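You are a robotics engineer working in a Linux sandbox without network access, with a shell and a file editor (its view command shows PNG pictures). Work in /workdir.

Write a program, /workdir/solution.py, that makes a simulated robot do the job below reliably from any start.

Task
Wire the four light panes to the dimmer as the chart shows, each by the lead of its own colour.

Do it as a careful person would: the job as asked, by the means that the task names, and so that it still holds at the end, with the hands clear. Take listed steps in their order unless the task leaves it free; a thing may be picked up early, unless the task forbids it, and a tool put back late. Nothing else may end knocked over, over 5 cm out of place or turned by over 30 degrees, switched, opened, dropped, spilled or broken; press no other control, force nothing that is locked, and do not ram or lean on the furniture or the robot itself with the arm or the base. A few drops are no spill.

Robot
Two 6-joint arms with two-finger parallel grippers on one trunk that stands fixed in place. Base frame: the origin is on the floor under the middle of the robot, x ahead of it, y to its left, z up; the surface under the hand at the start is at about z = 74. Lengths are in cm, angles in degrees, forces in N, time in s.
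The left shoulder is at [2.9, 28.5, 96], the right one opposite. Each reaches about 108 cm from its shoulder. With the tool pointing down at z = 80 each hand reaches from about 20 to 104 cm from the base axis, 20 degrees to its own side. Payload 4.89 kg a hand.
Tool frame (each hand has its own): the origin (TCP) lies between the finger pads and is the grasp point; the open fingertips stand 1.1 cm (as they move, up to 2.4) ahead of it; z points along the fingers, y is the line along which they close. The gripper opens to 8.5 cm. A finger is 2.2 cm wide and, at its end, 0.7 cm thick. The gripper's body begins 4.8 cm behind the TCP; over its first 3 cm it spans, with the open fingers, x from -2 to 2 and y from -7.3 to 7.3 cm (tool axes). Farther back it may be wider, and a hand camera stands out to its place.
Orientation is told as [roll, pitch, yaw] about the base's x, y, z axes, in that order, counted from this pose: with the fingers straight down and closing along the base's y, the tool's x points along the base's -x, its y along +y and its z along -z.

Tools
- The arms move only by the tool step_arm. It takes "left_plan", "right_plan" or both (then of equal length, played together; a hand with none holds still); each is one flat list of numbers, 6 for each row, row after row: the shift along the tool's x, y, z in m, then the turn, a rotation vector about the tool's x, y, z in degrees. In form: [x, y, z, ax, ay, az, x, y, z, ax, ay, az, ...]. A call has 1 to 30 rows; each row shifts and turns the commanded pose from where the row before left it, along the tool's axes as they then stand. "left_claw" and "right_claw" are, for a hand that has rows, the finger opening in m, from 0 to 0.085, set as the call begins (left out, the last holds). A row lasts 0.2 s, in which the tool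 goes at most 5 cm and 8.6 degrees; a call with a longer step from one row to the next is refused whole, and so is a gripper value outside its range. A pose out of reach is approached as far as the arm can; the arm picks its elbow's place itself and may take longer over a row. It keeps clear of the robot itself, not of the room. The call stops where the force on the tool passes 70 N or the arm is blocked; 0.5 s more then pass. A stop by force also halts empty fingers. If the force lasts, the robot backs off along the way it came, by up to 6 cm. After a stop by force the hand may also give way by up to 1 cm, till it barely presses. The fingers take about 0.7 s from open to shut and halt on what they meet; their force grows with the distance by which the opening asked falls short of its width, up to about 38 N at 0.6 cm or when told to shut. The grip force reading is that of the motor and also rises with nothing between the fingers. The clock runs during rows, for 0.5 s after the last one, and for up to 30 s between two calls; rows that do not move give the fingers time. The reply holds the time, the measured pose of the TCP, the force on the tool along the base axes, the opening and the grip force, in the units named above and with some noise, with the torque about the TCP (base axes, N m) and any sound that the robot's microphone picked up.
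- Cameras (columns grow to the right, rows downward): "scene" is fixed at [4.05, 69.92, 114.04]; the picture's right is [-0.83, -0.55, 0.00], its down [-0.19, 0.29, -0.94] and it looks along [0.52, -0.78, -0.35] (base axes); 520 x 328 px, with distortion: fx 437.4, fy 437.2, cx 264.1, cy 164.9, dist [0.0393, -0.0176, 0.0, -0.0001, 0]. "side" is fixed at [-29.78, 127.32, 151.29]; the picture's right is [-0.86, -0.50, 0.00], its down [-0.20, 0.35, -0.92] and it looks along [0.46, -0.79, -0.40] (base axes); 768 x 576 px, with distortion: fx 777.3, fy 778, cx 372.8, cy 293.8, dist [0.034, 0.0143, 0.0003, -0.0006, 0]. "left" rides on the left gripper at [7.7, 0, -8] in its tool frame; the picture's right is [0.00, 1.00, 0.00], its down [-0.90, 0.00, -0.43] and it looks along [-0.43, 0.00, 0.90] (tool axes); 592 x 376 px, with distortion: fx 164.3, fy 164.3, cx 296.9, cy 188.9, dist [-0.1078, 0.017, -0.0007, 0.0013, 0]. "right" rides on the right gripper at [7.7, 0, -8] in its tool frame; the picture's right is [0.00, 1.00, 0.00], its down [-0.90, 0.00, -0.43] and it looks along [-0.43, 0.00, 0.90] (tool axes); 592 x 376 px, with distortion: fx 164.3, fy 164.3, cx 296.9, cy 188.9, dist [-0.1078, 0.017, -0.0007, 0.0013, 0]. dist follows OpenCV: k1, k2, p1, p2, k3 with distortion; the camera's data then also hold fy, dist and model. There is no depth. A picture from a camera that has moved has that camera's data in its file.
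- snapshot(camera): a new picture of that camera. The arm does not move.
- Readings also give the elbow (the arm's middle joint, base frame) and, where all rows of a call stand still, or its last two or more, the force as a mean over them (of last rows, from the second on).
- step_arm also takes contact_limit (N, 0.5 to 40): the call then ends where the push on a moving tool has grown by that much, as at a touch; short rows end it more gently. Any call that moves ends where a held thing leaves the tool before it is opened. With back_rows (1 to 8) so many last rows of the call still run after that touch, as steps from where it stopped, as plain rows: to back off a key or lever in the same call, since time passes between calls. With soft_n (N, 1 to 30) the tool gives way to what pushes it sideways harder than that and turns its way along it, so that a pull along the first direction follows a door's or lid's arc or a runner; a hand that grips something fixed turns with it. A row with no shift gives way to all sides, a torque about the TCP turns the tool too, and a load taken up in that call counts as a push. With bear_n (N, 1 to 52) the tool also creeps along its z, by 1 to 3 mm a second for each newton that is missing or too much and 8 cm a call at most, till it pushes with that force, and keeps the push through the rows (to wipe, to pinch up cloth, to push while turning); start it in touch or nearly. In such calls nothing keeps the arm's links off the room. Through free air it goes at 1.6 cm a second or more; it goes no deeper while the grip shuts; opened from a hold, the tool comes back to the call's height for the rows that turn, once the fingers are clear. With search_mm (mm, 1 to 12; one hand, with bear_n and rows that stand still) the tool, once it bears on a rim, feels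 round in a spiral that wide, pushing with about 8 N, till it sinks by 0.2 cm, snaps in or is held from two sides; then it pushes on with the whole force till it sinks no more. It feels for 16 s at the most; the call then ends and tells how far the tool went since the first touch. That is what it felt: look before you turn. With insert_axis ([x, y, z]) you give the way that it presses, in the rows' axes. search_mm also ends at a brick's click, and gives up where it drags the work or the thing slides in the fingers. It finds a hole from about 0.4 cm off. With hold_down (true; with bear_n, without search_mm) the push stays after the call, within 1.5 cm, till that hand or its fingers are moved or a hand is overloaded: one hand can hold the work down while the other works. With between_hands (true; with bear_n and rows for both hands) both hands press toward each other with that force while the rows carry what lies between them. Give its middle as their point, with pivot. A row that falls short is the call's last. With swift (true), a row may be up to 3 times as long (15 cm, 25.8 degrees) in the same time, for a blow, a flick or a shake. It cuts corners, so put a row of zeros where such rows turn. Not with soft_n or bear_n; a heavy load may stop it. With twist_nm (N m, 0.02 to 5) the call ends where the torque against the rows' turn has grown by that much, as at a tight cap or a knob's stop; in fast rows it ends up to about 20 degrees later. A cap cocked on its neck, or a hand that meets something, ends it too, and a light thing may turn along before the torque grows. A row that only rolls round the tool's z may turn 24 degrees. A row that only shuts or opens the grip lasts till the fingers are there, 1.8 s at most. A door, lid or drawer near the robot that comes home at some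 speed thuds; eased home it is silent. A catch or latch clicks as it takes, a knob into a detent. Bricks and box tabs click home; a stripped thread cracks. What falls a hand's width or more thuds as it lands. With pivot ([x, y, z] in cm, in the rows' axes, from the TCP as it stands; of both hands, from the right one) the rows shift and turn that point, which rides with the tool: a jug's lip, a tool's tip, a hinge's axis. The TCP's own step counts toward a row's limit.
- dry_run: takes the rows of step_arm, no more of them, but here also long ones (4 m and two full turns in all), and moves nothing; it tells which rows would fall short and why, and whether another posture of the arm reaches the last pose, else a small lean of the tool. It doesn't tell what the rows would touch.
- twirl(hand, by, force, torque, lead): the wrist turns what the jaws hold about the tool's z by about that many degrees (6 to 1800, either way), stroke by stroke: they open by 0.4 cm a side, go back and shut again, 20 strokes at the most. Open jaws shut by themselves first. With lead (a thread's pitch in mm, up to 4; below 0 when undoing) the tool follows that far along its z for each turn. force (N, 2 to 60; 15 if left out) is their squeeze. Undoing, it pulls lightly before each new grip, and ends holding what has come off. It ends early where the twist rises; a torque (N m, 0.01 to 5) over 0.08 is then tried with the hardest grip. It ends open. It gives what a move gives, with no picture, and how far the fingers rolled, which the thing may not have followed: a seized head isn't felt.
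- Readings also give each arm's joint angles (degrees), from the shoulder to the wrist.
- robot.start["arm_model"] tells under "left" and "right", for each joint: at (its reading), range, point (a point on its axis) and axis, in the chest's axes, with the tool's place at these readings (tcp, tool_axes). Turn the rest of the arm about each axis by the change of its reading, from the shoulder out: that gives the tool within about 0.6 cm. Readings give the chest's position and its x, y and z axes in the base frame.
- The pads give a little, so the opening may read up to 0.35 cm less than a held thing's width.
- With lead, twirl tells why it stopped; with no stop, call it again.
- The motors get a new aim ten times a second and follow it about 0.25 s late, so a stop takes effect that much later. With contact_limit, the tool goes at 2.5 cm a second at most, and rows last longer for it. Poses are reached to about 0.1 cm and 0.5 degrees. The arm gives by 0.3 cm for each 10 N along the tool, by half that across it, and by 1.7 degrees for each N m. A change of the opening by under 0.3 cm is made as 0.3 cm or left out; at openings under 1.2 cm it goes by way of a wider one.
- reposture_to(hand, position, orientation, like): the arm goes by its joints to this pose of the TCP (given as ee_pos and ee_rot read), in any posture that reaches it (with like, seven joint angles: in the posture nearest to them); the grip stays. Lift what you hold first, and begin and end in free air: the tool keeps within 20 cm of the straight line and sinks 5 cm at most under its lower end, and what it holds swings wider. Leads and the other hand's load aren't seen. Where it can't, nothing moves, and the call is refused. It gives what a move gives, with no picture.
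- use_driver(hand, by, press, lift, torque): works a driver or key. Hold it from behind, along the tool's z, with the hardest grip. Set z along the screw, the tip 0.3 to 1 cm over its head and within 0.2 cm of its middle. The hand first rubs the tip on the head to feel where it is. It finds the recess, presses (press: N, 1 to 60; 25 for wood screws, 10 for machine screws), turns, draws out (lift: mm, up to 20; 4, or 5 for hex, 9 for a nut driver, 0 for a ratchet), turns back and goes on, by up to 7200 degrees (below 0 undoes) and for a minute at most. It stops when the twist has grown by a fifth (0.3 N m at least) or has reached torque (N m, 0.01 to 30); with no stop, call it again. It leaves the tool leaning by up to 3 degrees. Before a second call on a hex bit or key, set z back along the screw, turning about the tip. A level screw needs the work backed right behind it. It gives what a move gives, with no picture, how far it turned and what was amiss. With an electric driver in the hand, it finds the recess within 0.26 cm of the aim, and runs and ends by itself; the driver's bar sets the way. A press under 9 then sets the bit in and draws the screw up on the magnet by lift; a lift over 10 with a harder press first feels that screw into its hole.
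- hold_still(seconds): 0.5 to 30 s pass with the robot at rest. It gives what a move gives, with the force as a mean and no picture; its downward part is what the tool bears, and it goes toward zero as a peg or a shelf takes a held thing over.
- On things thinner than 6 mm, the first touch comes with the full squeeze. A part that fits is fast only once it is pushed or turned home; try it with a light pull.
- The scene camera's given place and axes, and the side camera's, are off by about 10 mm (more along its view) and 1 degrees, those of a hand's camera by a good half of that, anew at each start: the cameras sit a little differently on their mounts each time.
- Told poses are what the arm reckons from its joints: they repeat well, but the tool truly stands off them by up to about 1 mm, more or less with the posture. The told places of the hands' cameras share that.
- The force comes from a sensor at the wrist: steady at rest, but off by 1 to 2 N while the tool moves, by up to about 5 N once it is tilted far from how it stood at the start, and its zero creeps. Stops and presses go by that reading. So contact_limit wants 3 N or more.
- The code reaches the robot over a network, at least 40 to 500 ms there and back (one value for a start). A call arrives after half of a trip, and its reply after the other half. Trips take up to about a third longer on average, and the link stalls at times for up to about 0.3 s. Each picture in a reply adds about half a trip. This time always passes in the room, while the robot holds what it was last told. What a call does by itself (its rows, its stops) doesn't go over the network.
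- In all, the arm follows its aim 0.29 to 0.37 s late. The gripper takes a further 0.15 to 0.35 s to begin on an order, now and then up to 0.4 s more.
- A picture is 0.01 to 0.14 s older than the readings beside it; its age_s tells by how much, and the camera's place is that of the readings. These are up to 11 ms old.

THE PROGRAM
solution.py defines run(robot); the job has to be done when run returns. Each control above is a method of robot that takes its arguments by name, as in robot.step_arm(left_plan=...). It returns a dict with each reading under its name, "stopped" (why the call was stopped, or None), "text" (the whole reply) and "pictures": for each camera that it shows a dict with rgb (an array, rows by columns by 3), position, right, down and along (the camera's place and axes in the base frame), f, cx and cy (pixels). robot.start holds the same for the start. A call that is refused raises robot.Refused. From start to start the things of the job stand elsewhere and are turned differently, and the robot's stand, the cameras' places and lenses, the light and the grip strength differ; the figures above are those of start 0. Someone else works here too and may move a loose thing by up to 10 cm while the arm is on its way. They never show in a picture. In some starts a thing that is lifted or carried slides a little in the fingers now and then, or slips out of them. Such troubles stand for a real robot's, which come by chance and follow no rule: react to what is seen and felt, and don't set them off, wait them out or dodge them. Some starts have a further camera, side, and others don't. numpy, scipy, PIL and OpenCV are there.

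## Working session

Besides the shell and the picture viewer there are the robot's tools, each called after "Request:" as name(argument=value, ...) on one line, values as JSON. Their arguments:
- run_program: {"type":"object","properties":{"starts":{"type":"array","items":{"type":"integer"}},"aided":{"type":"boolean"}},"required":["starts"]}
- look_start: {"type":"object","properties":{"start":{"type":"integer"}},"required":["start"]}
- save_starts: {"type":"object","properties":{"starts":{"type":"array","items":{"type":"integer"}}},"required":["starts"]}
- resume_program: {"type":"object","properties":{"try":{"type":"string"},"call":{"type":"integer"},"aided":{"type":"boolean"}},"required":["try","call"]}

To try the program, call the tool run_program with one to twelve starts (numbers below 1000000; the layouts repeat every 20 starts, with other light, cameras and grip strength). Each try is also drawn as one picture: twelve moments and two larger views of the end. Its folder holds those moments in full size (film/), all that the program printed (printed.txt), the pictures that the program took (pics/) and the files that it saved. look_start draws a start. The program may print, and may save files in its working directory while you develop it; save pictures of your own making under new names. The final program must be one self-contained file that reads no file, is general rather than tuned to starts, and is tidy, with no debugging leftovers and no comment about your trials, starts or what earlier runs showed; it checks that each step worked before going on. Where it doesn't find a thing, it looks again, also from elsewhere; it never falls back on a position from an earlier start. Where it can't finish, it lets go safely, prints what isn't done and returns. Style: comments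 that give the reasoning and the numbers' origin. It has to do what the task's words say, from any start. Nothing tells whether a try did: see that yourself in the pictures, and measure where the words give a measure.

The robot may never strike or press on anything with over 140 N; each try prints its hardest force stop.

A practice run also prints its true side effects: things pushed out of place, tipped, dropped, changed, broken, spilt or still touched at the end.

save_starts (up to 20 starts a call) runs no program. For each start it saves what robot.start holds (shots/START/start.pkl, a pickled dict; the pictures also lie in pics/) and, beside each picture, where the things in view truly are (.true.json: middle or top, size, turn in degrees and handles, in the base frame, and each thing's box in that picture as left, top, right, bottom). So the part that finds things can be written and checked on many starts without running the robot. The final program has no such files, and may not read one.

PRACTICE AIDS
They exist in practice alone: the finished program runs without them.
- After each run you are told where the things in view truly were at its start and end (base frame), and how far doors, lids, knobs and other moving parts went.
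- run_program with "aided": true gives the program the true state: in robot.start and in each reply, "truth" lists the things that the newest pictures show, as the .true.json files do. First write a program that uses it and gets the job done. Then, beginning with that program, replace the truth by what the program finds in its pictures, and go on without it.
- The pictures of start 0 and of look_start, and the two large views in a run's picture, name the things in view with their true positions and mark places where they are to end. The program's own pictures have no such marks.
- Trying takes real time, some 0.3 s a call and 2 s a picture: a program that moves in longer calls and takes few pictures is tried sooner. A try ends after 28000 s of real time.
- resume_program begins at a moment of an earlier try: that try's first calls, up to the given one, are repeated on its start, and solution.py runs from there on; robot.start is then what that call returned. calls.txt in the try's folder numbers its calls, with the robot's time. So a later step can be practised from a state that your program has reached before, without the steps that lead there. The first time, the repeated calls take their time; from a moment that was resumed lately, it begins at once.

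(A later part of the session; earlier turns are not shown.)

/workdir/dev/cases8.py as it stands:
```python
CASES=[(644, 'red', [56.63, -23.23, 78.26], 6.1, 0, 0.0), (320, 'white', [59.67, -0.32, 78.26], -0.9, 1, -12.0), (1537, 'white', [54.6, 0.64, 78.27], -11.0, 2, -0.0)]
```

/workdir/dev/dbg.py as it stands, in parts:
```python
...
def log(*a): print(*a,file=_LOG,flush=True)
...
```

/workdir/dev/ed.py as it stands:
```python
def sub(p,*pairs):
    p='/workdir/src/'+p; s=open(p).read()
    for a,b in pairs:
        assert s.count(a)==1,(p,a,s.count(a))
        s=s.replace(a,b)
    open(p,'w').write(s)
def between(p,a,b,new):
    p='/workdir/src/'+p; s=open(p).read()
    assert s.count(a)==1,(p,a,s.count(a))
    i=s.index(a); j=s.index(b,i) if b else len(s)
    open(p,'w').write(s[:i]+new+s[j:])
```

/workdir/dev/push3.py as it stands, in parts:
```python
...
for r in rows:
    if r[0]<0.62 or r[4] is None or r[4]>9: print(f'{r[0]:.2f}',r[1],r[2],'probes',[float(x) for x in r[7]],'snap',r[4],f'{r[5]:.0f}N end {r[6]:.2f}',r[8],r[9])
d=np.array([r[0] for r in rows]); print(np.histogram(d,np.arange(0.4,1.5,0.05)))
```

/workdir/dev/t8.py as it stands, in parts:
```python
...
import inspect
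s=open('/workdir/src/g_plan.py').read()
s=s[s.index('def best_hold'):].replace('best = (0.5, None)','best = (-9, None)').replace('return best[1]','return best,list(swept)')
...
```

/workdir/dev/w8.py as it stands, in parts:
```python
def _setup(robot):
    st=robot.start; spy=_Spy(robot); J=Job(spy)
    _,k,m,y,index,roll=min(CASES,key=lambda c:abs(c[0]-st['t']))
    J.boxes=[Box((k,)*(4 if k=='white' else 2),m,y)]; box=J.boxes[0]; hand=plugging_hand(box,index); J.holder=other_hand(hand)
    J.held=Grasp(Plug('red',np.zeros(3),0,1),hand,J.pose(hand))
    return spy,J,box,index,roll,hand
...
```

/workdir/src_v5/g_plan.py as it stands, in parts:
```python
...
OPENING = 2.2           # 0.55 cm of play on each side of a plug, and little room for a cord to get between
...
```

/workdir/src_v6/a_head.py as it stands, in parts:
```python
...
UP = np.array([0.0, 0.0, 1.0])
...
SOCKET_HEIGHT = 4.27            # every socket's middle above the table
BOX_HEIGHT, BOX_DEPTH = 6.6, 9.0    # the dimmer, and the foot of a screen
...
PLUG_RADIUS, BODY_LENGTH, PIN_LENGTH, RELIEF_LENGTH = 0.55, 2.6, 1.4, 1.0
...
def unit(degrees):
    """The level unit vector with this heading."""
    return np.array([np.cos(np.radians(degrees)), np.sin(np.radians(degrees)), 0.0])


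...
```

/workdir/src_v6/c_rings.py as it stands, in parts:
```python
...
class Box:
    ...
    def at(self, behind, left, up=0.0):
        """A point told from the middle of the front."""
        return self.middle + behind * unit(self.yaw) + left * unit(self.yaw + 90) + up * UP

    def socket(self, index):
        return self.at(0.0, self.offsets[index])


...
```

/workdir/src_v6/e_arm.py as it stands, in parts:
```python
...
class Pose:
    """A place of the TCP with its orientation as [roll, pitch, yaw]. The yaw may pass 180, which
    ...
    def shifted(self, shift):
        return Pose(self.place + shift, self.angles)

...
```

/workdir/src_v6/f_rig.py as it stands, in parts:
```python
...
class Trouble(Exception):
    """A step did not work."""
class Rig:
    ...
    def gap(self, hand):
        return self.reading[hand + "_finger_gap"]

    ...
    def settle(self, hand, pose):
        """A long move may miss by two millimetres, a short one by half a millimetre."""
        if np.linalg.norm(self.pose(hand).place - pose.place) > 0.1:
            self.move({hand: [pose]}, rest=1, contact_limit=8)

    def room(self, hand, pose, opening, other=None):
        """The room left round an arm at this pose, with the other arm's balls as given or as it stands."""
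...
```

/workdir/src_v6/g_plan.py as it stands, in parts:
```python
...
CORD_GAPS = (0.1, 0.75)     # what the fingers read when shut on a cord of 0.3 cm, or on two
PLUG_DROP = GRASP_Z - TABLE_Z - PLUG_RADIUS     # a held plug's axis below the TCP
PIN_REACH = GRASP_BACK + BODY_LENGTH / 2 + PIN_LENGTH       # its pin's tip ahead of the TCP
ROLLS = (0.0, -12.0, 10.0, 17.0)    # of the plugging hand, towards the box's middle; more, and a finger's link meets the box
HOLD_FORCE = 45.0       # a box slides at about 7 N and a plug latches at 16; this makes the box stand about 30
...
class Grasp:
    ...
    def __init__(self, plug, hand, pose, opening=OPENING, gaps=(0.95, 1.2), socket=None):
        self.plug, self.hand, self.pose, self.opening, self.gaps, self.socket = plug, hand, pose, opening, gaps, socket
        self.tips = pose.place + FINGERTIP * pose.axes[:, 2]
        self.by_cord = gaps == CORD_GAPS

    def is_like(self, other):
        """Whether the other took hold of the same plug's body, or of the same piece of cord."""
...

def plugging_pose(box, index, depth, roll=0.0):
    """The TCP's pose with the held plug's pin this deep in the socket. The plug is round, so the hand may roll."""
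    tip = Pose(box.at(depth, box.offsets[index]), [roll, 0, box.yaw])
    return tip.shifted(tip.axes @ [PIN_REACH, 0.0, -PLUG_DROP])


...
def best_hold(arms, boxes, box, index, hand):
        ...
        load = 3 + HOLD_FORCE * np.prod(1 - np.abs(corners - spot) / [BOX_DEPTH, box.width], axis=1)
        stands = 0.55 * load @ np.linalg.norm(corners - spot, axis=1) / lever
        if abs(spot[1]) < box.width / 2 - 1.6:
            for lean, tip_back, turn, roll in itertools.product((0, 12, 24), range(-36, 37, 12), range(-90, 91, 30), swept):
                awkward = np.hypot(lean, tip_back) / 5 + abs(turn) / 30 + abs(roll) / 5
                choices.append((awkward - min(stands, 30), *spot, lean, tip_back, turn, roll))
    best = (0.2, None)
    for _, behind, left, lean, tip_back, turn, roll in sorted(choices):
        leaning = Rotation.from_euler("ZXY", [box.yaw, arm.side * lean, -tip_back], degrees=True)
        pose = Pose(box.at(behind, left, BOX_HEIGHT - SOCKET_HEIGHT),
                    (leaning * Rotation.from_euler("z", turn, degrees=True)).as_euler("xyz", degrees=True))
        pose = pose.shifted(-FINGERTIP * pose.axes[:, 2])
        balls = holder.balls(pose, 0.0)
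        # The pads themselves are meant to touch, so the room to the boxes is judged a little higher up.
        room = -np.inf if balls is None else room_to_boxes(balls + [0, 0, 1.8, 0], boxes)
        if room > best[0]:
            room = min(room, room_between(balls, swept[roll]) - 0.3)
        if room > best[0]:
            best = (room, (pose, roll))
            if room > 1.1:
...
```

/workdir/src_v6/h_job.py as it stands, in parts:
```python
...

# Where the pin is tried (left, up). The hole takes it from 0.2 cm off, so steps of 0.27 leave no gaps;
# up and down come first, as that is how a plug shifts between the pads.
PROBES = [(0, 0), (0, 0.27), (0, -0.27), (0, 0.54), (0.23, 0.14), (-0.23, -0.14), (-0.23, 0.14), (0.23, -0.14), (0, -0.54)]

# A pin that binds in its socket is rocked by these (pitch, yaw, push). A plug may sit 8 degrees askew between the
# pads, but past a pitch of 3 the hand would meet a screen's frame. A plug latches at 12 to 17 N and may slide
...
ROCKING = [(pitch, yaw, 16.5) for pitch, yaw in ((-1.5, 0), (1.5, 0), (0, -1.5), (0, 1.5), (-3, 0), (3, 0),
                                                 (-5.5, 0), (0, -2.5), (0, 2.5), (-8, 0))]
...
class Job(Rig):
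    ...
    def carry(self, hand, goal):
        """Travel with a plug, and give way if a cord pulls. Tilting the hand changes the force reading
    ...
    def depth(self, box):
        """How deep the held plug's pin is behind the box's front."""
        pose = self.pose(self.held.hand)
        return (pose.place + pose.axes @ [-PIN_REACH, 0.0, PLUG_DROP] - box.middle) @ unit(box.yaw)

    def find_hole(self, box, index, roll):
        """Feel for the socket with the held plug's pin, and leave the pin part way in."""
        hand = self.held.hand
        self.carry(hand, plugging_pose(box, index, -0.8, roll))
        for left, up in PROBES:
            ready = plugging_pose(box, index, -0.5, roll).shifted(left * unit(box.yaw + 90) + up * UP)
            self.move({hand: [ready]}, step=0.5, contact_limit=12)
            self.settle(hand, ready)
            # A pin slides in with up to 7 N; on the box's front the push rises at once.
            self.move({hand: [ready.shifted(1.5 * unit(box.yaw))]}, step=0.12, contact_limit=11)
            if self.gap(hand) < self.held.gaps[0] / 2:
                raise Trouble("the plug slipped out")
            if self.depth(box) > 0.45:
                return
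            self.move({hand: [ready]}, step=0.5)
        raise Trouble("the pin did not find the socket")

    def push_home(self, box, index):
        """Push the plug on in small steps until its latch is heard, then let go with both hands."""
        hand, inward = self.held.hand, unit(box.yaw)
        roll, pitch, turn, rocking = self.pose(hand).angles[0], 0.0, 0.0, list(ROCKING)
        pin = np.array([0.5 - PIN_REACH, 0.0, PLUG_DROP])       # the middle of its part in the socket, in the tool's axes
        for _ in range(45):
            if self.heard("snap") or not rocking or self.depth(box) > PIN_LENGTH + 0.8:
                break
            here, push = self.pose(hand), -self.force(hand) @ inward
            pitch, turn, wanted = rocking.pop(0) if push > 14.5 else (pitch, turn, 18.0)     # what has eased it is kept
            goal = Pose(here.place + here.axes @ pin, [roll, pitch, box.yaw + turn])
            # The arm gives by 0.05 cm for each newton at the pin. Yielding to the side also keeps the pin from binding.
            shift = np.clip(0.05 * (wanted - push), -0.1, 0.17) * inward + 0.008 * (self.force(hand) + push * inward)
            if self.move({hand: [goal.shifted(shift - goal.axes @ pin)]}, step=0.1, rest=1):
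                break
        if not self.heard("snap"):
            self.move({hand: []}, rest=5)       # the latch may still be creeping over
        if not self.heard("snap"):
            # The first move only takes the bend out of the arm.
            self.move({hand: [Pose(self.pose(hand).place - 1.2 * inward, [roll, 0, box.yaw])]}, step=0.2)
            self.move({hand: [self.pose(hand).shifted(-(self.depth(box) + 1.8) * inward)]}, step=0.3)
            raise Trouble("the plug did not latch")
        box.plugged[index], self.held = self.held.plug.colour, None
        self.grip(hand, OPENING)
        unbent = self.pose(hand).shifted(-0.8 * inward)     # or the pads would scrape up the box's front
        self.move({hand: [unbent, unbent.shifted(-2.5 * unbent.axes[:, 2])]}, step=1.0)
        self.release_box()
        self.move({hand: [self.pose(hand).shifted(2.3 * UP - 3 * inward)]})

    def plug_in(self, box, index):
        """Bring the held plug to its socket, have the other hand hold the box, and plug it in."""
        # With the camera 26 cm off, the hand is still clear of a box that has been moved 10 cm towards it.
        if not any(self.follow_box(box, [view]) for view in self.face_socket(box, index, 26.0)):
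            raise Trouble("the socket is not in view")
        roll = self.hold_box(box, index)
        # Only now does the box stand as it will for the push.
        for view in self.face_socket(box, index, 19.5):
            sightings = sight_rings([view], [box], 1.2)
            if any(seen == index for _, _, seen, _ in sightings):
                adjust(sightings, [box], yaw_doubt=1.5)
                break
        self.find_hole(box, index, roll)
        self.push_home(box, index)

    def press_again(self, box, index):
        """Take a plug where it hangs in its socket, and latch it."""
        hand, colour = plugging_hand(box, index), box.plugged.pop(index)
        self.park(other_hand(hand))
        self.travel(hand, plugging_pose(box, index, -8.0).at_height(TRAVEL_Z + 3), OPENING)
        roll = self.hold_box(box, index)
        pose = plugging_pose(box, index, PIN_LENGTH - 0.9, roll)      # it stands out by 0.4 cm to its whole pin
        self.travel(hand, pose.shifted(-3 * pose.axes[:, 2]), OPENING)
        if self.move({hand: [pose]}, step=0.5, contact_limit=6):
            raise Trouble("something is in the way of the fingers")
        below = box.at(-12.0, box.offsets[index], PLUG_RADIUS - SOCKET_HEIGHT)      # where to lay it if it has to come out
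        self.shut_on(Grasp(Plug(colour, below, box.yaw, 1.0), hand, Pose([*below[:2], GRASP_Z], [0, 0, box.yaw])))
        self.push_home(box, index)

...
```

```bash
cd /workdir && sed -i 's/if r\[0\]<0.62 or r\[4\] is None or r\[4\]>9:/if r[3]>1 or r[0]<0.68 or r[4] is None or r[4]>9:/' dev/push3.py && python dev/push3.py 028 029 030 031 035 | cut -c1-130; grep -h "did not find" runs/03[015]*/printed.txt runs/02[89]*/printed.txt; ls runs/035_start60/pics | head -50 | tr '\n' ' '; grep -n "snap\|> take" runs/035_start60/log.txt | sed -n '/#11[0-9]/,/#144/p' | cut -c1-150;  grep -n "snap\|> take" runs/035_start134/log.txt | sed -n '/#21[0-9]/,/#249/p' | cut -c1-150
```

```text
284
0.46 035_start77 337 probes [0.44, 0.28, 0.26, 0.3, 0.3, 0.46] snap 14 18N end 1.56 False -0.0
0.46 035_start134 256 probes [0.46] snap None 21N end -2.27 False 0.0
0.48 035_start68 711 probes [0.48] snap None 23N end -1.80 False -0.0
0.49 030_start55 458 probes [0.12, 0.49] snap 13 20N end 1.22 False 12.0
0.49 035_start68 615 probes [0.49] snap 17 19N end 1.50 False -12.0
0.50 030_start44 530 probes [0.5] snap 15 17N end 1.76 False 12.0
0.50 030_start74 546 probes [0.5] snap None 23N end -2.42 False 12.0
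0.52 031_start51 562 probes [0.52] snap 24 19N end 2.25 False 0.0
0.54 035_start60 153 probes [0.42, 0.54] snap None 21N end -1.77 False -12.0
0.54 031_start45 242 probes [0.31, 0.31, 0.29, 0.54] snap 21 21N end 1.41 False -12.0
0.60 031_start45 430 probes [0.6] snap 4 12N end 0.96 False -0.0
0.63 030_start55 353 probes [0.38, 0.63] snap 25 21N end 1.92 False -0.0
0.63 030_start74 620 probes [0.63] snap None 22N end -1.72 False -0.0
0.65 031_start51 216 probes [-0.01, -0.12, 0.09, -0.09, -0.12, -0.11, -0.11, 0.65] snap 11 21N end 1.29 False -0.0
0.66 031_start47 467 probes [-0.14, -0.11, 0.66] snap 8 16N end 1.32 False -0.0
0.66 030_start49 378 probes [0.66] snap 12 19N end 1.41 False 0.0
0.67 030_start46 284 probes [0.67] snap 6 13N end 1.52 False -0.0
0.70 035_start70 413 probes [0.24, 0.29, 0.7] snap 11 17N end 1.69 False 12.0
0.70 031_start44 553 probes [0.42, 0.7] snap 20 19N end 1.59 False -12.0
0.73 030_start44 441 probes [0.45, 0.73] snap 19 19N end 1.65 False 12.0
0.78 030_start44 595 probes [0.16, 0.17, 0.78] snap 15 18N end 1.60 False -0.0
0.78 031_start51 364 probes [0.78] snap 10 18N end 1.45 False 12.0
0.80 030_start41 184 probes [-0.06, 0.8] snap 5 14N end 1.31 False 0.0
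0.81 031_start43 514 probes [0.19, 0.01, 0.02, 0.0, -0.01, 0.16, 0.81] snap 5 16N end 1.33 False 12.0
0.82 035_start68 123 probes [0.1, 0.28, 0.12, 0.82] snap 8 17N end 1.30 False -0.0
0.82 035_start73 359 probes [0.1, 0.82] snap None 17N end -1.83 False -0.0
0.83 035_start78 333 probes [0.15, 0.83] snap 6 17N end 1.42 False -0.0
0.84 030_start58 439 probes [0.15, 0.15, 0.84] snap 11 20N end 1.60 False 12.0
0.85 030_start74 410 probes [0.22, 0.85] snap 5 13N end 1.51 False -0.0
0.86 030_start34 416 probes [0.3, 0.09, 0.11, 0.08, 0.09, 0.86] snap 5 16N end 1.36 False -0.0
0.89 030_start50 228 probes [0.18, 0.89] snap 5 15N end 1.43 False -12.0
(array([ 0,  7,  3,  0,  3,  8, 34, 64, 72, 50, 41,  1,  1,  0,  0,  0,  0,
        0,  0,  0,  0]), array([0.4 , 0.45, 0.5 , 0.55, 0.6 , 0.65, 0.7 , 0.75, 0.8 , 0.85, 0.9 ,
       0.95, 1.  , 1.05, 1.1 , 1.15, 1.2 , 1.25, 1.3 , 1.35, 1.4 , 1.45]))
#509 find_hole: the pin did not find the socket
000_left.json 000_left.png 000_right.json 000_right.png 000_scene.json 000_scene.png 000_side.json 000_side.png 005_left.json 005_left.png 006_right.json 006_right.png 009_left.json 009_left.png 011_right.json 011_right.png 015_left.json 015_left.png 017_left.json 017_left.png 020_left.json 020_left.png 022_left.json 022_left.png 025_left.json 025_left.png 029_right.json 029_right.png 031_right.json 031_right.png 034_right.json 034_right.png 036_right.json 036_right.png 039_right.json 039_right.png 043_left.json 043_left.png 047_left.json 047_left.png 048_right.json 048_right.png 052_left.json 052_left.png 053_right.json 053_right.png 057_left.json 057_left.png 060_left.json 060_left.png 165:  #119 snap left
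166:  #120 snap right
172:  #123 snap left
173:  #124 snap right
180:> take (Grasp(left green [50.93,12.34] h20 s0.80 to=('white', 1) [50.69,12.26,76.47] [0,0,20] o2.2))
183:  #127 snap left
186:  #129 snap left
196:  #137 snap left
206:  #144 snap left
285:  #210 snap right
291:> take (Grasp(left red [49.51,2.72] h-102 s0.75 to=None [50.60,8.01,76.47] [0,0,78] o2.2 CORD))
305:  #222 snap left
306:  #223 snap right
312:  #226 snap left
313:  #227 snap right
320:> take (Grasp(left red [42.78,7.60] h-134 s0.88 to=('red', 0) [42.96,7.78,76.47] [0,0,-134] o2.2))
323:  #230 snap left
326:  #232 snap left
338:  #242 snap left
348:  #249 snap left
```

```bash
cd /workdir && sed -n '180,196p' runs/035_start60/log.txt | cut -c1-160; sed -n '320,338p' runs/035_start134/log.txt | cut -c1-160; python - <<'E'
from PIL import Image
ims=[Image.open(f'/workdir/runs/{r}/pics/{c}_left.png').crop((237,100,357,230)).resize((480,520),Image.LANCZOS) for r,c in (('035_start60',129),('035_start60',137),('035_start134',232),('035_start134',242))]
W=Image.new('RGB',(1920,520))
for k,i in enumerate(ims): W.paste(i,(480*k,0))
W.save('/tmp/a.png')
E
```

```text
> take (Grasp(left green [50.93,12.34] h20 s0.80 to=('white', 1) [50.69,12.26,76.47] [0,0,20] o2.2))
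  #125 t275/283 R 11r [35.99,-37.87,118.06] [-0.1,0.1,0.1] F[0.0,0.4,-0.2] g2.23 {'right_claw': 0.022} 
  #126 t277/284 L 6r [50.64,12.27,84.90] [0.1,0.1,19.6] F[-0.5,0.2,1.5] g2.23 {'left_claw': 0.022} 
  #127 snap left
< aim Grasp(left green [50.81,12.21] h16 s0.96 to=('white', 1) [50.57,12.13,76.47] [0,0,16] o2.2) 
  #128 t280/286 L 3r [50.50,12.15,80.51] [0.1,0.2,16.7] F[-0.7,0.4,2.2] g2.23 {'cl': 6} 
  #129 snap left
< aim Grasp(left green [50.82,12.16] h16 s0.95 to=('white', 1) [50.58,12.09,76.47] [0,0,16] o2.2) 
  #130 t283/287 L 2r [50.55,12.08,77.29] [-0.2,-0.2,16.2] F[-0.9,-1.2,1.4] g2.23 {'cl': 6} 
  #131 t284/288 L 5r [50.69,12.12,76.45] [0.3,-0.1,16.7] F[-0.6,0.0,1.8] g2.23 {'cl': 4} 
  #132 t286/289 L 1r [50.69,12.12,76.46] [0.3,-0.1,16.7] F[-0.5,0.2,1.9] g1.08 {'left_claw': 0.0} 
> plug_in (Box(white [59.61,-0.33,78.26] -0.7 []) 1)
  #133 t291/296 L 7r [50.23,9.63,86.90] [0.1,-9.8,11.2] F[-0.6,0.3,1.0] g1.08 {'cl': 4.5} 
  #134 t293/298 L 3r [49.77,7.12,88.60] [-0.1,-19.9,4.9] F[0.4,0.7,0.9] g1.08 {'cl': 4.5} 
  #135 t295/300 L 3r [49.25,4.55,90.51] [0.0,-30.4,-0.7] F[0.9,0.6,0.9] g1.08 {'cl': 4.5} 
  #136 t296/301 L 1r [49.33,4.63,90.39] [0.3,-29.6,-0.8] F[0.0,-0.4,1.0] g1.08 {'cl': 4.5} 
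  #137 snap left
> take (Grasp(left red [42.78,7.60] h-134 s0.88 to=('red', 0) [42.96,7.78,76.47] [0,0,-134] o2.2))
  #228 t583/480 R 11r [35.86,-37.94,117.93] [-0.1,0.0,0.1] F[0.8,0.3,0.8] g2.19 {'right_claw': 0.022} 
  #229 t587/482 L 19r [42.90,7.74,85.03] [0.2,0.0,-133.3] F[0.4,0.0,1.6] g2.24 {'left_claw': 0.022} 
  #230 snap left
< aim Grasp(left red [42.35,7.32] h-130 s0.96 to=('red', 0) [42.51,7.51,76.47] [0,0,-130] o2.2) 
  #231 t591/484 L 3r [42.51,7.50,80.48] [0.0,0.0,-130.5] F[0.4,-0.2,1.1] g2.24 {'cl': 6} 
  #232 snap left
< aim Grasp(left red [42.35,7.32] h-130 s0.97 to=('red', 0) [42.51,7.51,76.47] [0,0,-130] o2.2) 
  #233 t594/486 L 2r [42.53,7.50,77.25] [0.0,0.0,-130.5] F[0.6,-0.3,0.5] g2.24 {'cl': 6} 
  #234 t596/487 L 4r [42.57,7.50,76.49] [0.0,0.0,-130.5] F[0.0,-0.1,1.0] g2.24 {'cl': 4} 
  #235 t598/488 L 1r [42.57,7.49,76.50] [0.0,0.0,-130.5] F[-0.1,-0.3,1.2] g1.09 {'left_claw': 0.0} 
> plug_in (Box(red [56.84,-23.29,78.25] 6.0 [1]) 0)
  #236 t604/497 L 9r [43.18,2.89,86.03] [-0.3,-5.7,-104.4] F[0.6,-0.2,0.5] g1.09 {'cl': 4.5} 
  #237 t607/501 L 5r [43.77,-1.80,87.09] [0.3,-11.6,-78.7] F[0.8,-0.4,0.5] g1.09 {'cl': 4.5} 
  #238 t610/505 L 5r [44.39,-6.38,88.12] [0.1,-17.0,-52.4] F[1.4,-0.4,-0.1] g1.09 {'cl': 4.5} 
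  #239 t613/509 L 5r [44.97,-10.99,89.07] [-0.2,-22.8,-26.4] F[1.0,-0.4,-0.4] g1.09 {'cl': 4.5} 
  #240 t616/513 L 5r [45.57,-15.67,90.28] [-0.2,-28.4,-0.8] F[0.9,-0.5,-1.0] g1.09 {'cl': 4.5} 
  #241 t618/515 L 3r [45.72,-16.80,90.40] [0.1,-30.3,6.1] F[0.7,-0.1,-0.8] g1.09 {'cl': 4.5} 
  #242 snap leftTraceback (most recent call last):
  File "<stdin>", line 2, in <module>
    fp = builtins.open(filename, "rb")
FileNotFoundError: [Errno 2] No such file or directory: '/workdir/runs/035_start60/pics/137_left.png'
```

View /tmp/a.png

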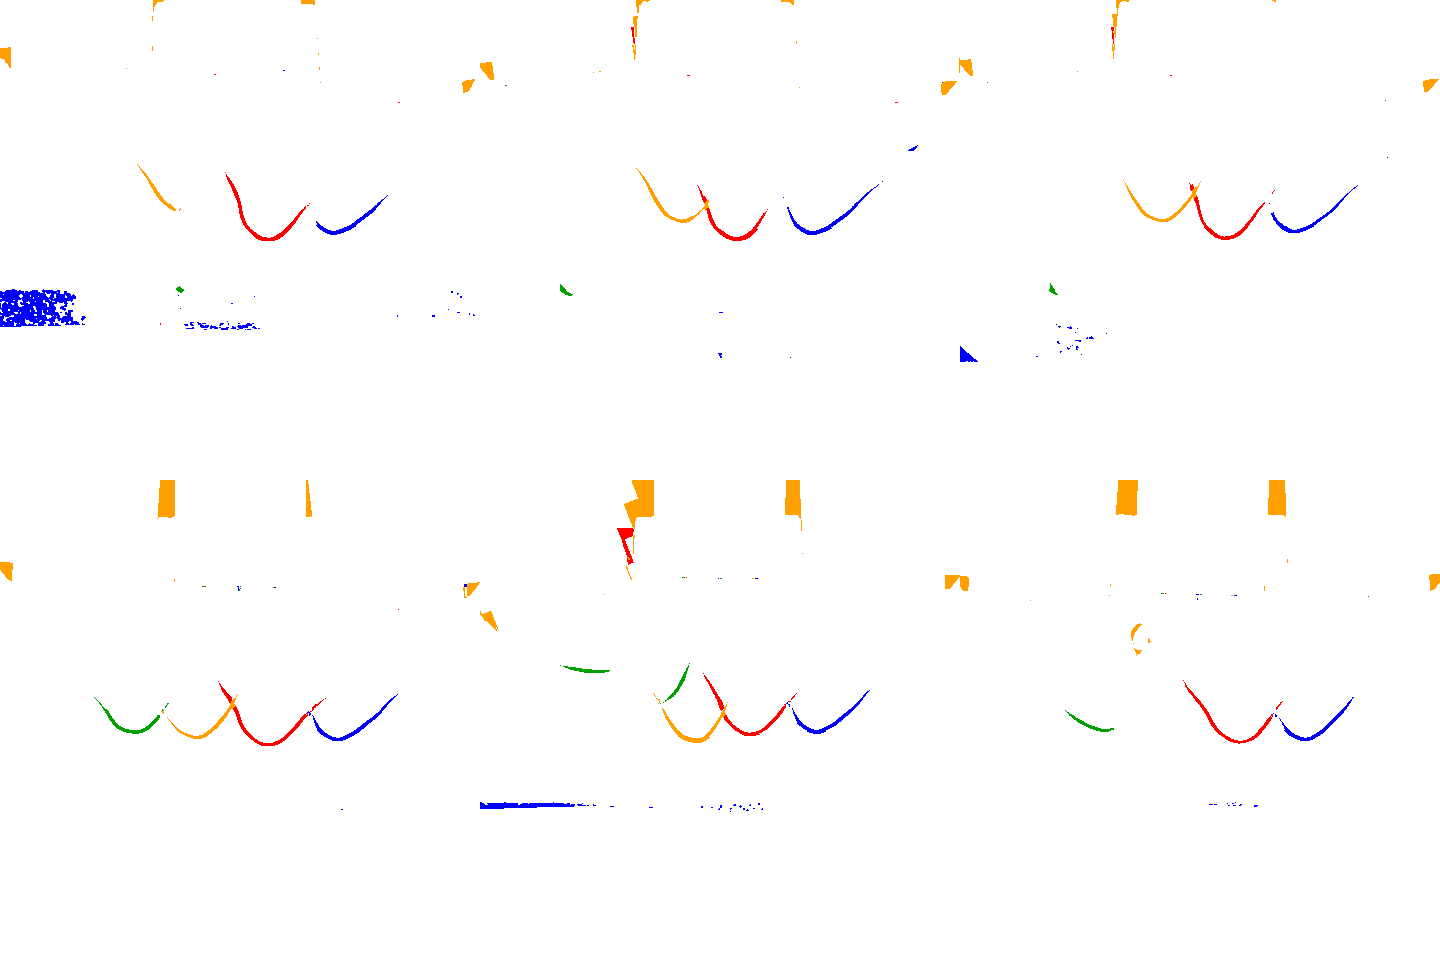

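```bash
cd /workdir && PYTHONPATH=dev python - <<'E'
from ed import *
sub('g_plan.py',
('''        self.by_cord = gaps == CORD_GAPS
''','''        self.by_cord = gaps == CORD_GAPS
        self.droop = 0.0    # how far the pin is taken to point down between the pads
'''),
('''def plugging_pose(box, index, depth, roll=0.0):
    """The TCP's pose with the held plug's pin this deep in the socket. The plug is round, so the hand may roll."""
    tip = Pose(box.at(depth, box.offsets[index]), [roll, 0, box.yaw])
    return tip.shifted(tip.axes @ [PIN_REACH, 0.0, -PLUG_DROP])
''','''def pin_tip(droop):
    """The tip of a held plug's pin, in the tool's axes. A plug whose cord lifts its rear rests on the front edge of
    its body, with the pin lower; seen from behind it seems to lie farther on, and so is taken farther forward."""
    return np.array([0.02 * droop - PIN_REACH, 0.0, PLUG_DROP + PIN_LENGTH * np.sin(np.radians(droop))])


def leaning(yaw, roll, pitch):
    """The orientation, as the robot tells it, of a hand that is rolled about this heading and then pitched."""
    return Rotation.from_euler("ZXY", [yaw, roll, pitch], degrees=True).as_euler("xyz", degrees=True)


def plugging_pose(box, index, depth, roll=0.0, droop=0.0):
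    """The TCP's pose with the held plug's pin this deep in the socket. The plug is round, so the hand may roll."""
    tip = Pose(box.at(depth, box.offsets[index]), leaning(box.yaw, roll, -droop))
    return tip.shifted(-tip.axes @ pin_tip(droop))
'''),
('''        leaning = Rotation.from_euler("ZXY", [box.yaw, arm.side * lean, -tip_back], degrees=True)
        pose = Pose(box.at(behind, left, BOX_HEIGHT - SOCKET_HEIGHT),
                    (leaning * Rotation.from_euler("z", turn, degrees=True)).as_euler("xyz", degrees=True))
''','''        pose = Pose(box.at(behind, left, BOX_HEIGHT - SOCKET_HEIGHT), leaning(box.yaw, arm.side * lean, -tip_back, turn))
'''),
('''def leaning(yaw, roll, pitch):
    """The orientation, as the robot tells it, of a hand that is rolled about this heading and then pitched."""
    return Rotation.from_euler("ZXY", [yaw, roll, pitch], degrees=True).as_euler("xyz", degrees=True)
''','''def leaning(yaw, roll, pitch, turn=0.0):
    """The orientation, as the robot tells it, of a hand that is rolled about this heading, then pitched, then turned."""
    lean = Rotation.from_euler("ZXY", [yaw, roll, pitch], degrees=True)
    return (lean * Rotation.from_euler("z", turn, degrees=True)).as_euler("xyz", degrees=True)
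'''))
sub('h_job.py',
('''pose.axes @ [-PIN_REACH, 0.0, PLUG_DROP] - box.middle''','''pose.axes @ pin_tip(self.held.droop) - box.middle'''),
('''    def push_home(self, box, index):''','''    def push_home(self, box, index, roll):'''),
('''        roll, pitch, turn, rocking = self.pose(hand).angles[0], 0.0, 0.0, list(ROCKING)
        pin = np.array([0.5 - PIN_REACH, 0.0, PLUG_DROP])       # the middle of its part in the socket, in the tool's axes
''','''        droop, pitch, turn, rocking = self.held.droop, 0.0, 0.0, list(ROCKING)
        pin = pin_tip(droop) + [0.5, 0.0, 0.0]      # the middle of its part in the socket
'''),
('''[roll, pitch, box.yaw + turn])''','''leaning(box.yaw + turn, roll, pitch - droop))'''),
('''[roll, 0, box.yaw])]}, step=0.2)''','''leaning(box.yaw, roll, -droop))]}, step=0.2)'''),
('''        self.find_hole(box, index, roll)
        self.push_home(box, index)''','''        self.find_hole(box, index, roll)
        self.push_home(box, index, roll)'''),
('''[0, 0, box.yaw])))
        self.push_home(box, index)''','''[0, 0, box.yaw])))
        self.push_home(box, index, roll)'''))
between('h_job.py','    def find_hole(self','    def push_home','''    def probe(self, box, index, roll, left, up, droop):
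        """Draw the held plug back if need be, and push its pin lightly at the socket or beside it. Gives how deep it got."""
        hand, inward = self.held.hand, unit(box.yaw)
        if self.depth(box) > -0.5:
            self.move({hand: [self.pose(hand).shifted(-(self.depth(box) + 0.5) * inward)]}, step=0.5)
        self.held.droop = droop
        ready = plugging_pose(box, index, -0.5, roll, droop).shifted(left * unit(box.yaw + 90) + up * UP)
        self.move({hand: [ready]}, step=0.5, contact_limit=12)
        self.settle(hand, ready)
        # A pin slides in with up to 7 N; on the box's front the push rises at once.
        self.move({hand: [ready.shifted(1.5 * inward)]}, step=0.12, contact_limit=11)
        if self.gap(hand) < self.held.gaps[0] / 2:
            raise Trouble("the plug slipped out")
        return self.depth(box)

    def find_hole(self, box, index, roll):
        """Feel for the socket with the held plug's pin, and leave the pin part way in."""
        hand = self.held.hand
        self.carry(hand, plugging_pose(box, index, -0.8, roll))
        probes, depths = list(PROBES), {}
        while probes:
            probe = probes.pop(0)
            depths[probe] = self.probe(box, index, roll, *probe)
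            if depths[probe] > FREE_PIN:
                return
            if len(depths) == 1 and depths[probe] > 0.22:
                droops = sorted(DROOPS, key=lambda droop: abs(0.1 + 0.02 * droop - depths[probe]))
                probes[:0] = [(0, 0, droop) for droop in droops
                              if self.room(hand, plugging_pose(box, index, 0.0, roll, droop), OPENING) > 0]
        deepest = max(depths, key=depths.get)
        if depths[deepest] < min(depths.values()) + 0.4 or self.probe(box, index, roll, *deepest) < depths[deepest] - 0.2:
            raise Trouble("the pin did not find the socket")

''')
sub('h_job.py',('''PROBES = [(0, 0), (0, 0.27), (0, -0.27), (0, 0.54), (0.23, 0.14), (-0.23, -0.14), (-0.23, 0.14), (0.23, -0.14), (0, -0.54)]
''','''PROBES = [(left, up, 0) for left, up in ((0, 0), (0, 0.27), (0, -0.27), (0.23, 0.14), (-0.23, -0.14), (-0.23, 0.14),
                                         (0.23, -0.14), (0, 0.54), (0, -0.54))]
DROOPS = (7, 14)
FREE_PIN = 0.66
'''))
E
cat > dev/w9.py <<'E'

def run(robot):
    import re
    spy,J,box,index,roll,hand=_setup(robot)
    mv=J.move
    def move(*a,**k):
        r=mv(*a,**k)
        if J.held: log('     depth %.2f'%J.depth(box))
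        return r
    J.move=move; J.carry=lambda *a:None
    print('rooms',[round(J.room(hand,plugging_pose(box,index,d,roll,k),OPENING),2) for d in (0,1.4) for k in (0,7,14)])
    try: J.find_hole(box,index,roll); J.push_home(box,index,roll)
    except Trouble as e: print(e)
    print(re.sub(r' t\d+/\d+| g1\S+|, .insert_axis.*\]|\n(?=     depth)| STOP.*limit| [lr]F\S+','',open('log.txt').read()))
E
dev/mk.sh dev/dbg.py dev/cases8.py dev/w8.py dev/w9.py
```

```text
(no output)
```

Request:
resume_program(try="035_start60", call=148, aided=true)

```text
start 60: the program ran to its end; ended at 342 s after 14 calls; force stops 0; side effects: none; picture: runs/038_start60/film.png
truly, at the start (base frame, cm): green lead middle [50.3, -19.3, 74.3]; green plug middle [45.2, -5.6, 74.5], turned -157.0 degrees; green plug middle [50.0, -4.9, 74.5], turned -173.0 degrees; amber lead middle [41.4, 29.3, 74.2]; amber plug middle [34.2, 16.6, 74.5], turned -8.0 degrees; amber plug middle [38.7, 15.0, 74.5], turned -16.0 degrees; red lead middle [43.6, 16.9, 74.2]; red plug middle [41.2, 2.5, 74.5], turned 38.0 degrees; red plug middle [45.4, 4.8, 74.5], turned 40.0 degrees; blue lead middle [44.3, -23.5, 74.3]; blue plug middle [35.6, -11.7, 74.5], turned 27.0 degrees; blue plug middle [40.0, -9.7, 74.5], turned 25.0 degrees; green and amber screen middle [65.5, 23.7, 83.9], turned -90.0 degrees; red and blue screen middle [64.3, -23.9, 83.9], turned -85.0 degrees; brass thumb nut middle [65.5, 40.0, 74.7], turned 90.0 degrees; brass thumb nut middle [60.0, 43.0, 74.7], turned 90.0 degrees
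truly, at the end (base frame, cm): green lead middle [47.9, 12.8, 75.8]; green plug middle [60.0, 28.8, 78.2], turned 88.0 degrees; green plug middle [58.4, 1.9, 78.2], turned -90.0 degrees; amber lead middle [41.4, 29.3, 74.2]; amber plug middle [34.2, 16.6, 74.5], turned -16.0 degrees; amber plug middle [38.1, 15.3, 74.6], turned 156.0 degrees; red lead middle [43.3, 17.5, 74.2]; red plug middle [41.4, 4.3, 74.6], turned -145.0 degrees; red plug middle [45.3, 4.8, 74.6], turned 38.0 degrees; blue lead middle [49.3, -8.0, 75.1]; blue plug middle [33.7, -12.1, 74.6], turned 94.0 degrees; blue plug middle [38.6, 2.2, 74.6], turned 82.0 degrees; dimmer middle [64.1, -0.5, 77.3], turned -91.0 degrees; red and blue screen middle [64.3, -23.9, 83.9], turned -85.0 degrees; wiring chart middle [84.9, 5.4, 91.3], turned -87.0 degrees; green and amber screen middle [65.5, 23.7, 83.9], turned -90.0 degrees
rooms [np.float64(1.32), np.float64(1.62), np.float64(1.53), np.float64(0.4), np.float64(0.26), np.float64(0.13)]
> find_hole (Box(white [59.67,-0.32,78.26] -0.9 []) 1 -12.00)
  #1 L 1r [56.28,2.42,80.16] [-11.7,0.4,-0.8] F[-0.6,-0.8,1.8] {'cl': 12}      depth -0.50
  #2 L 13r [57.17,2.43,80.12] [-11.9,0.5,-1.0] F[-2.9,-0.3,2.0] {'cl': 11}     depth 0.39
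  #3 L 2r [56.34,2.44,80.11] [-12.1,-0.3,-1.0] F[0.6,-1.1,1.5]       depth -0.41
  #4 L 3r [56.04,2.31,79.83] [-12.4,-13.4,2.3] F[0.3,-0.2,2.2] {'cl': 12}      depth -0.54
  #5 L 13r [57.34,2.30,79.82] [-12.3,-13.8,2.1] F[-5.2,0.1,2.8] {'cl': 11}      depth 0.77
> push_home (Box(white [59.67,-0.32,78.26] -0.9 []) 1 -12.00)
  #6 L 3r [57.37,2.30,79.83] [-12.2,-13.6,2.0] F[-9.7,2.2,3.3]       depth 0.79
  #7 L 3r [57.47,2.29,79.86] [-12.3,-13.4,1.9] F[-13.9,0.6,4.2]       depth 0.89
  #8 L 3r [57.52,2.30,79.83] [-12.5,-13.6,2.2] F[-16.1,0.9,3.6]       depth 0.94
  #9 L 2r [57.56,2.30,79.75] [-12.7,-15.2,2.3] F[-12.1,-0.9,3.4]       depth 1.03
  #10 L 3r [57.85,2.26,79.75] [-12.4,-15.3,2.5] F[-8.9,-0.6,1.7]   heard: snap     depth 1.32
  #11 L 1r [57.98,2.38,79.74] [-12.1,-15.4,2.3] F[-6.6,1.6,2.3] g2.23 {'left_claw': 0.022} 
  #12 L 4r [56.69,2.88,82.16] [-12.2,-15.8,2.5] F[1.2,0.1,0.6] g2.23  
  #13 R 3r [65.37,-7.17,85.15] [0.0,-0.4,29.1] F[0.1,-0.1,-0.4] g0.0  
  #14 L 1r [53.76,2.87,84.47] [-12.2,-15.7,2.5] F[0.6,-0.7,1.5] g2.23
```

Request:
resume_program(try="035_start134", call=254, aided=true)

```text
start 134: the program ran to its end; ended at 777 s after 63 calls; force stops 0; side effects: lp screen b is still touched; lp red lead b is still touched; picture: runs/039_start134/film.png
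truly, at the start (base frame, cm): green lead middle [50.9, -23.6, 74.2]; green plug middle [42.8, -11.5, 74.5], turned 71.0 degrees; green plug middle [47.2, -9.5, 74.5], turned 27.0 degrees; amber lead middle [38.3, 15.4, 74.2]; amber plug middle [35.7, 1.1, 74.5], turned 12.0 degrees; amber plug middle [40.5, 1.0, 74.5], turned 4.0 degrees; red lead middle [50.5, 15.6, 74.2]; red plug middle [50.1, 1.1, 74.5], turned 27.0 degrees; red plug middle [54.9, 1.8, 74.5], turned 14.0 degrees; blue lead middle [34.1, -28.9, 74.2]; blue plug middle [32.8, -14.4, 74.5], turned 147.0 degrees; blue plug middle [37.6, -14.8, 74.5], turned -1.0 degrees; red and blue screen middle [60.3, -23.1, 84.0], turned -86.0 degrees; green and amber screen middle [65.3, 23.9, 83.9], turned -88.0 degrees; dimmer middle [64.7, 0.0, 77.3], turned -87.0 degrees; wiring chart middle [82.0, -3.5, 91.3], turned -84.0 degrees
truly, at the end (base frame, cm): green lead middle [45.9, 11.9, 74.4]; green plug middle [32.7, -3.1, 74.6], turned 124.0 degrees; green plug middle [33.9, 25.1, 74.6], turned -84.0 degrees; amber lead middle [41.4, 18.6, 74.8]; amber plug middle [35.6, 1.3, 74.6], turned 175.0 degrees; amber plug middle [59.9, 18.5, 78.2], turned -128.0 degrees; red lead middle [46.3, -1.9, 75.1]; red plug middle [45.9, 1.6, 74.6], turned -128.0 degrees; red plug middle [51.0, -18.6, 78.7], turned 75.0 degrees; blue lead middle [37.6, -31.1, 74.9]; blue plug middle [32.8, -14.4, 74.6], turned 4.0 degrees; blue plug middle [56.0, -28.4, 78.2], turned 83.0 degrees; red and blue screen middle [61.2, -22.9, 83.9], turned -86.0 degrees; dimmer middle [64.7, 0.0, 77.3], turned -87.0 degrees; wiring chart middle [82.0, -3.5, 91.3], turned -84.0 degrees
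13r [53.83,-18.35,80.62] [-0.4,0.9,5.7] F[-10.2,-1.0,-0.2] {'cl': 11}      depth 0.65
> push_home (Box(red [56.63,-23.23,78.26] 6.1 []) 0 0.00)
  #36 L 3r [53.86,-18.40,80.58] [0.3,0.2,6.2] F[-12.4,0.3,1.5]       depth 0.70
  #37 L 3r [53.88,-18.41,80.56] [-0.1,0.0,6.2] F[-16.9,0.1,0.5]       depth 0.73
  #38 L 2r [53.84,-18.40,80.50] [0.0,-1.5,6.0] F[-15.6,0.1,0.5]       depth 0.74
  #39 L 4r [53.98,-18.41,80.61] [0.0,1.6,6.2] F[-18.5,-1.3,0.6]       depth 0.77
  #40 L 3r [53.89,-18.35,80.52] [0.1,-0.3,4.4] F[-14.4,-1.5,-0.6]       depth 0.75
  #41 L 3r [53.92,-18.36,80.53] [-0.1,0.1,4.8] F[-17.3,-1.0,0.8]       depth 0.77
  #42 L 3r [53.96,-18.45,80.54] [0.0,-0.1,7.5] F[-16.6,0.8,0.3]       depth 0.81
  #43 L 3r [53.86,-18.40,80.43] [0.2,-2.8,6.0] F[-16.6,-2.9,-0.8]       depth 0.80
  #44 L 5r [54.12,-18.37,80.65] [-0.4,2.9,6.1] F[-14.3,-2.8,-2.5]       depth 0.87
  #45 L 6r [53.84,-18.40,80.30] [0.3,-5.4,5.9] F[-17.9,-1.4,0.1]       depth 0.86
  #46 L 4r [54.05,-18.29,80.51] [-0.3,-0.5,4.2] F[-13.5,-2.1,-0.3]       depth 0.92
  #47 L 3r [54.08,-18.28,80.54] [0.2,0.1,3.6] F[-16.3,-3.4,0.5]       depth 0.93
  #48 L 4r [54.11,-18.39,80.52] [0.0,0.1,7.7] F[-17.8,0.1,0.5]       depth 0.95
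  #49 L 6r [53.86,-18.39,80.19] [-0.1,-7.7,6.5] F[-13.1,-3.2,-1.9]       depth 0.94
  #50 L 3r [53.92,-18.39,80.18] [-0.1,-7.9,6.3] F[-18.1,-2.2,-0.9]       depth 1.01
  #51 L 8r [54.33,-18.34,80.50] [0.3,2.3,5.9] F[-17.8,-1.0,-3.1]       depth 1.10
  #52 L 6r [54.33,-18.31,80.11] [-0.2,-6.5,6.3] F[-10.4,-2.7,-3.6]       depth 1.38
  #53 L 3r [54.34,-18.32,80.10] [0.2,-6.9,6.1] F[-16.3,0.5,-0.3]       depth 1.40
  #54 L 6r [54.69,-18.23,80.27] [0.1,-0.6,4.5] F[-14.7,-3.4,-4.5]       depth 1.57
  #55 L 4r [54.72,-18.24,80.28] [-0.2,0.5,6.7] F[-18.6,0.4,-3.2]       depth 1.56
  #56 L 6r [54.70,-18.27,80.00] [0.2,-6.9,7.0] F[-14.7,-1.1,-2.0]       depth 1.77
  #57 L 8r [55.10,-18.22,80.25] [0.1,2.6,6.2] F[-16.4,-1.2,-4.7]       depth 1.87
  #58 L 6r [55.05,-18.21,79.92] [-0.2,-6.2,6.0] F[-14.2,-1.7,-2.5]       depth 2.10
  #59 L 3r [55.05,-18.22,79.91] [0.1,-6.9,6.0] F[-16.3,-2.5,-1.3]       depth 2.12
  #60 L 6r [55.51,-18.09,80.18] [-0.1,-0.7,4.4] F[-17.4,-1.1,-2.9]       depth 2.40
  #61 L 5r [55.53,-18.08,80.19] [-0.1,-0.6,4.3] F[-16.8,-1.1,-2.9]       depth 2.42
  #62 L 6r [55.22,-18.14,80.17] [-0.1,-1.1,5.9] F[8.8,-5.0,-6.2]       depth 2.13
  #63 L 14r [51.01,-18.55,80.53] [0.1,-0.8,6.2] F[0.9,-0.6,0.9]       depth -2.11
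! TROUBLE in push_home : the plug did not latch
```

```bash
cd /workdir && head -70 runs/039_start134/printed.txt | grep -v "2r\|cl': 12" | cut -c1-130 | head -32
```

```text
rooms [np.float64(1.74), np.float64(1.66), np.float64(1.53), np.float64(0.4), np.float64(0.26), np.float64(0.13)]
#63 push_home: the plug did not latch
the plug did not latch
> find_hole (Box(red [56.63,-23.23,78.26] 6.1 []) 0 0.00)
  #2 L 13r [53.62,-18.52,80.10] [0.1,0.0,6.1] F[-0.3,-0.7,0.6] {'cl': 11}     depth 0.46
  #5 L 13r [53.19,-18.44,79.77] [0.1,-14.0,6.1] F[1.1,-0.3,0.4] {'cl': 11}     depth 0.23
  #8 L 13r [53.33,-18.47,80.02] [-0.1,-6.8,6.1] F[0.6,-0.5,-0.1] {'cl': 11}     depth 0.26
  #11 L 13r [53.67,-18.37,80.42] [-0.1,-0.2,6.0] F[-0.3,-0.3,1.0] {'cl': 11}     depth 0.53
  #12 L 3r [52.71,-18.53,80.43] [-0.1,-0.2,6.0] F[0.9,-0.6,0.8]       depth -0.44
  #14 L 13r [53.63,-18.45,79.93] [-0.1,0.8,6.1] F[-1.2,-0.6,0.6] {'cl': 11}     depth 0.45
  #17 L 13r [53.59,-18.20,80.21] [0.2,0.9,6.5] F[0.2,-0.4,0.7] {'cl': 11}     depth 0.43
  #20 L 13r [53.60,-18.67,80.09] [-0.1,0.2,6.0] F[-0.5,-0.2,0.2] {'cl': 11}     depth 0.41
  #23 L 13r [53.60,-18.66,80.25] [0.1,0.2,6.5] F[-1.2,-0.9,0.0] {'cl': 11}     depth 0.42
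  #26 L 14r [53.59,-18.24,79.99] [0.1,0.7,6.0] F[-2.9,0.0,1.0] {'cl': 11}     depth 0.43
  #29 L 13r [53.81,-18.41,80.61] [0.1,0.5,6.2] F[-9.1,-1.3,-2.2] {'cl': 11}      depth 0.64
  #30 L 3r [53.00,-18.52,80.84] [0.0,-0.3,6.3] F[0.8,-0.4,0.6]       depth -0.15
  #32 L 13r [53.59,-18.47,79.58] [0.1,0.4,5.8] F[-1.3,-1.2,0.7] {'cl': 11}     depth 0.42
  #35 L 13r [53.83,-18.35,80.62] [-0.4,0.9,5.7] F[-10.2,-1.0,-0.2] {'cl': 11}      depth 0.65
> push_home (Box(red [56.63,-23.23,78.26] 6.1 []) 0 0.00)
  #36 L 3r [53.86,-18.40,80.58] [0.3,0.2,6.2] F[-12.4,0.3,1.5]       depth 0.70
  #37 L 3r [53.88,-18.41,80.56] [-0.1,0.0,6.2] F[-16.9,0.1,0.5]       depth 0.73
  #39 L 4r [53.98,-18.41,80.61] [0.0,1.6,6.2] F[-18.5,-1.3,0.6]       depth 0.77
  #40 L 3r [53.89,-18.35,80.52] [0.1,-0.3,4.4] F[-14.4,-1.5,-0.6]       depth 0.75
  #41 L 3r [53.92,-18.36,80.53] [-0.1,0.1,4.8] F[-17.3,-1.0,0.8]       depth 0.77
  #42 L 3r [53.96,-18.45,80.54] [0.0,-0.1,7.5] F[-16.6,0.8,0.3]       depth 0.81
  #43 L 3r [53.86,-18.40,80.43] [0.2,-2.8,6.0] F[-16.6,-2.9,-0.8]       depth 0.80
  #44 L 5r [54.12,-18.37,80.65] [-0.4,2.9,6.1] F[-14.3,-2.8,-2.5]       depth 0.87
  #45 L 6r [53.84,-18.40,80.30] [0.3,-5.4,5.9] F[-17.9,-1.4,0.1]       depth 0.86
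  #46 L 4r [54.05,-18.29,80.51] [-0.3,-0.5,4.2] F[-13.5,-2.1,-0.3]       depth 0.92
  #47 L 3r [54.08,-18.28,80.54] [0.2,0.1,3.6] F[-16.3,-3.4,0.5]       depth 0.93
  #48 L 4r [54.11,-18.39,80.52] [0.0,0.1,7.7] F[-17.8,0.1,0.5]       depth 0.95
  #49 L 6r [53.86,-18.39,80.19] [-0.1,-7.7,6.5] F[-13.1,-3.2,-1.9]       depth 0.94
```

```bash
cd /workdir && PYTHONPATH=dev python - <<'E'
from ed import *
between('h_job.py','# Where the pin is tried','# A pin that binds','''# Where the pin is tried (left, up). The hole takes it from 0.2 cm off, so steps of 0.27 leave no gaps;
# up and down come first, as that is how a plug shifts between the pads.
PROBES = [(0, 0), (0, 0.27), (0, -0.27), (0.23, 0.14), (-0.23, -0.14), (-0.23, 0.14), (0.23, -0.14), (0, 0.54), (0, -0.54)]

''')
between('h_job.py','    def find_hole(self','    def push_home','''    def find_hole(self, box, index, roll):
        """Feel for the socket with the held plug's pin, and leave the pin part way in."""
        hand, droop, depths = self.held.hand, 0.0, {}
        self.carry(hand, plugging_pose(box, index, -0.8, roll))
        may_tip = self.room(hand, plugging_pose(box, index, 0.0, roll, DROOP), OPENING) > 0
        while untried := [(left, up, droop) for left, up in PROBES if (left, up, droop) not in depths]:
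            depths[untried[0]] = self.probe(box, index, roll, *untried[0])
            deepest = max(depths, key=depths.get)
            # The least depth is that of the box's front: 0.1 cm, by the give of the arm, for a plug that is held as planned.
            front = min(depth + DROOP_LAG * assumed for (_, _, assumed), depth in depths.items())
            # A pin that lies straight gets 0.6 cm farther; one that stops sooner binds, and is only the last resort.
            if depths[deepest] > min(0.66, front + (0.6 if untried[1:] else 0.3)):
                if deepest == untried[0] or self.probe(box, index, roll, *deepest) > front + 0.3:
                    return
                break
            droop = DROOP if may_tip and front > 0.1 + 0.75 * DROOP_LAG * DROOP else 0.0
        raise Trouble("the pin did not find the socket")

''')
sub('g_plan.py',
('''ROLLS = (''','''# A cord may lift a plug's rear until its pin meets the table, at 14 degrees. From behind, the plug then
# seems to lie farther on, so its pin ends up less far ahead of the TCP, by so many cm for each degree.
DROOP, DROOP_LAG = 14.0, 0.02
ROLLS = ('''),
('''    """The tip of a held plug's pin, in the tool's axes. A plug whose cord lifts its rear rests on the front edge of
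    its body, with the pin lower; seen from behind it seems to lie farther on, and so is taken farther forward."""
    return np.array([0.02 * droop''','''    """The tip of a held plug's pin, in the tool's axes, if the plug points down by this much."""
    return np.array([DROOP_LAG * droop'''))
sub('h_job.py',
('''leaning(box.yaw + turn, roll, pitch - droop))''','''leaning(box.yaw + turn, roll, pitch - droop * (1 + pitch / 10 if pitch > 0 else 1)))''' if 0 else '''leaning(box.yaw + turn, roll, pitch - droop))'''))
E
grep -n "front > 0.1" src/h_job.py; dev/mk.sh dev/dbg.py dev/cases8.py dev/w8.py dev/w9.py; sed -i "s/open('log.txt').read()))/''.join(l for l in re.sub(r'\\\\n(?=     depth)','',open('log.txt').read()).splitlines(True) if \"cl': 12\" not in l)))/" dev/w9.py; tail -2 dev/w9.py; dev/mk.sh dev/dbg.py dev/cases8.py dev/w8.py dev/w9.py
```

```text
491:            droop = DROOP if may_tip and front > 0.1 + 0.75 * DROOP_LAG * DROOP else 0.0
    except Trouble as e: print(e)
    print(re.sub(r' t\d+/\d+| g1\S+|, .insert_axis.*\]|\n(?=     depth)| STOP.*limit| [lr]F\S+','',''.join(l for l in re.sub(r'\n(?=     depth)','',open('log.txt').read()).splitlines(True) if "cl': 12" not in l)))
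```

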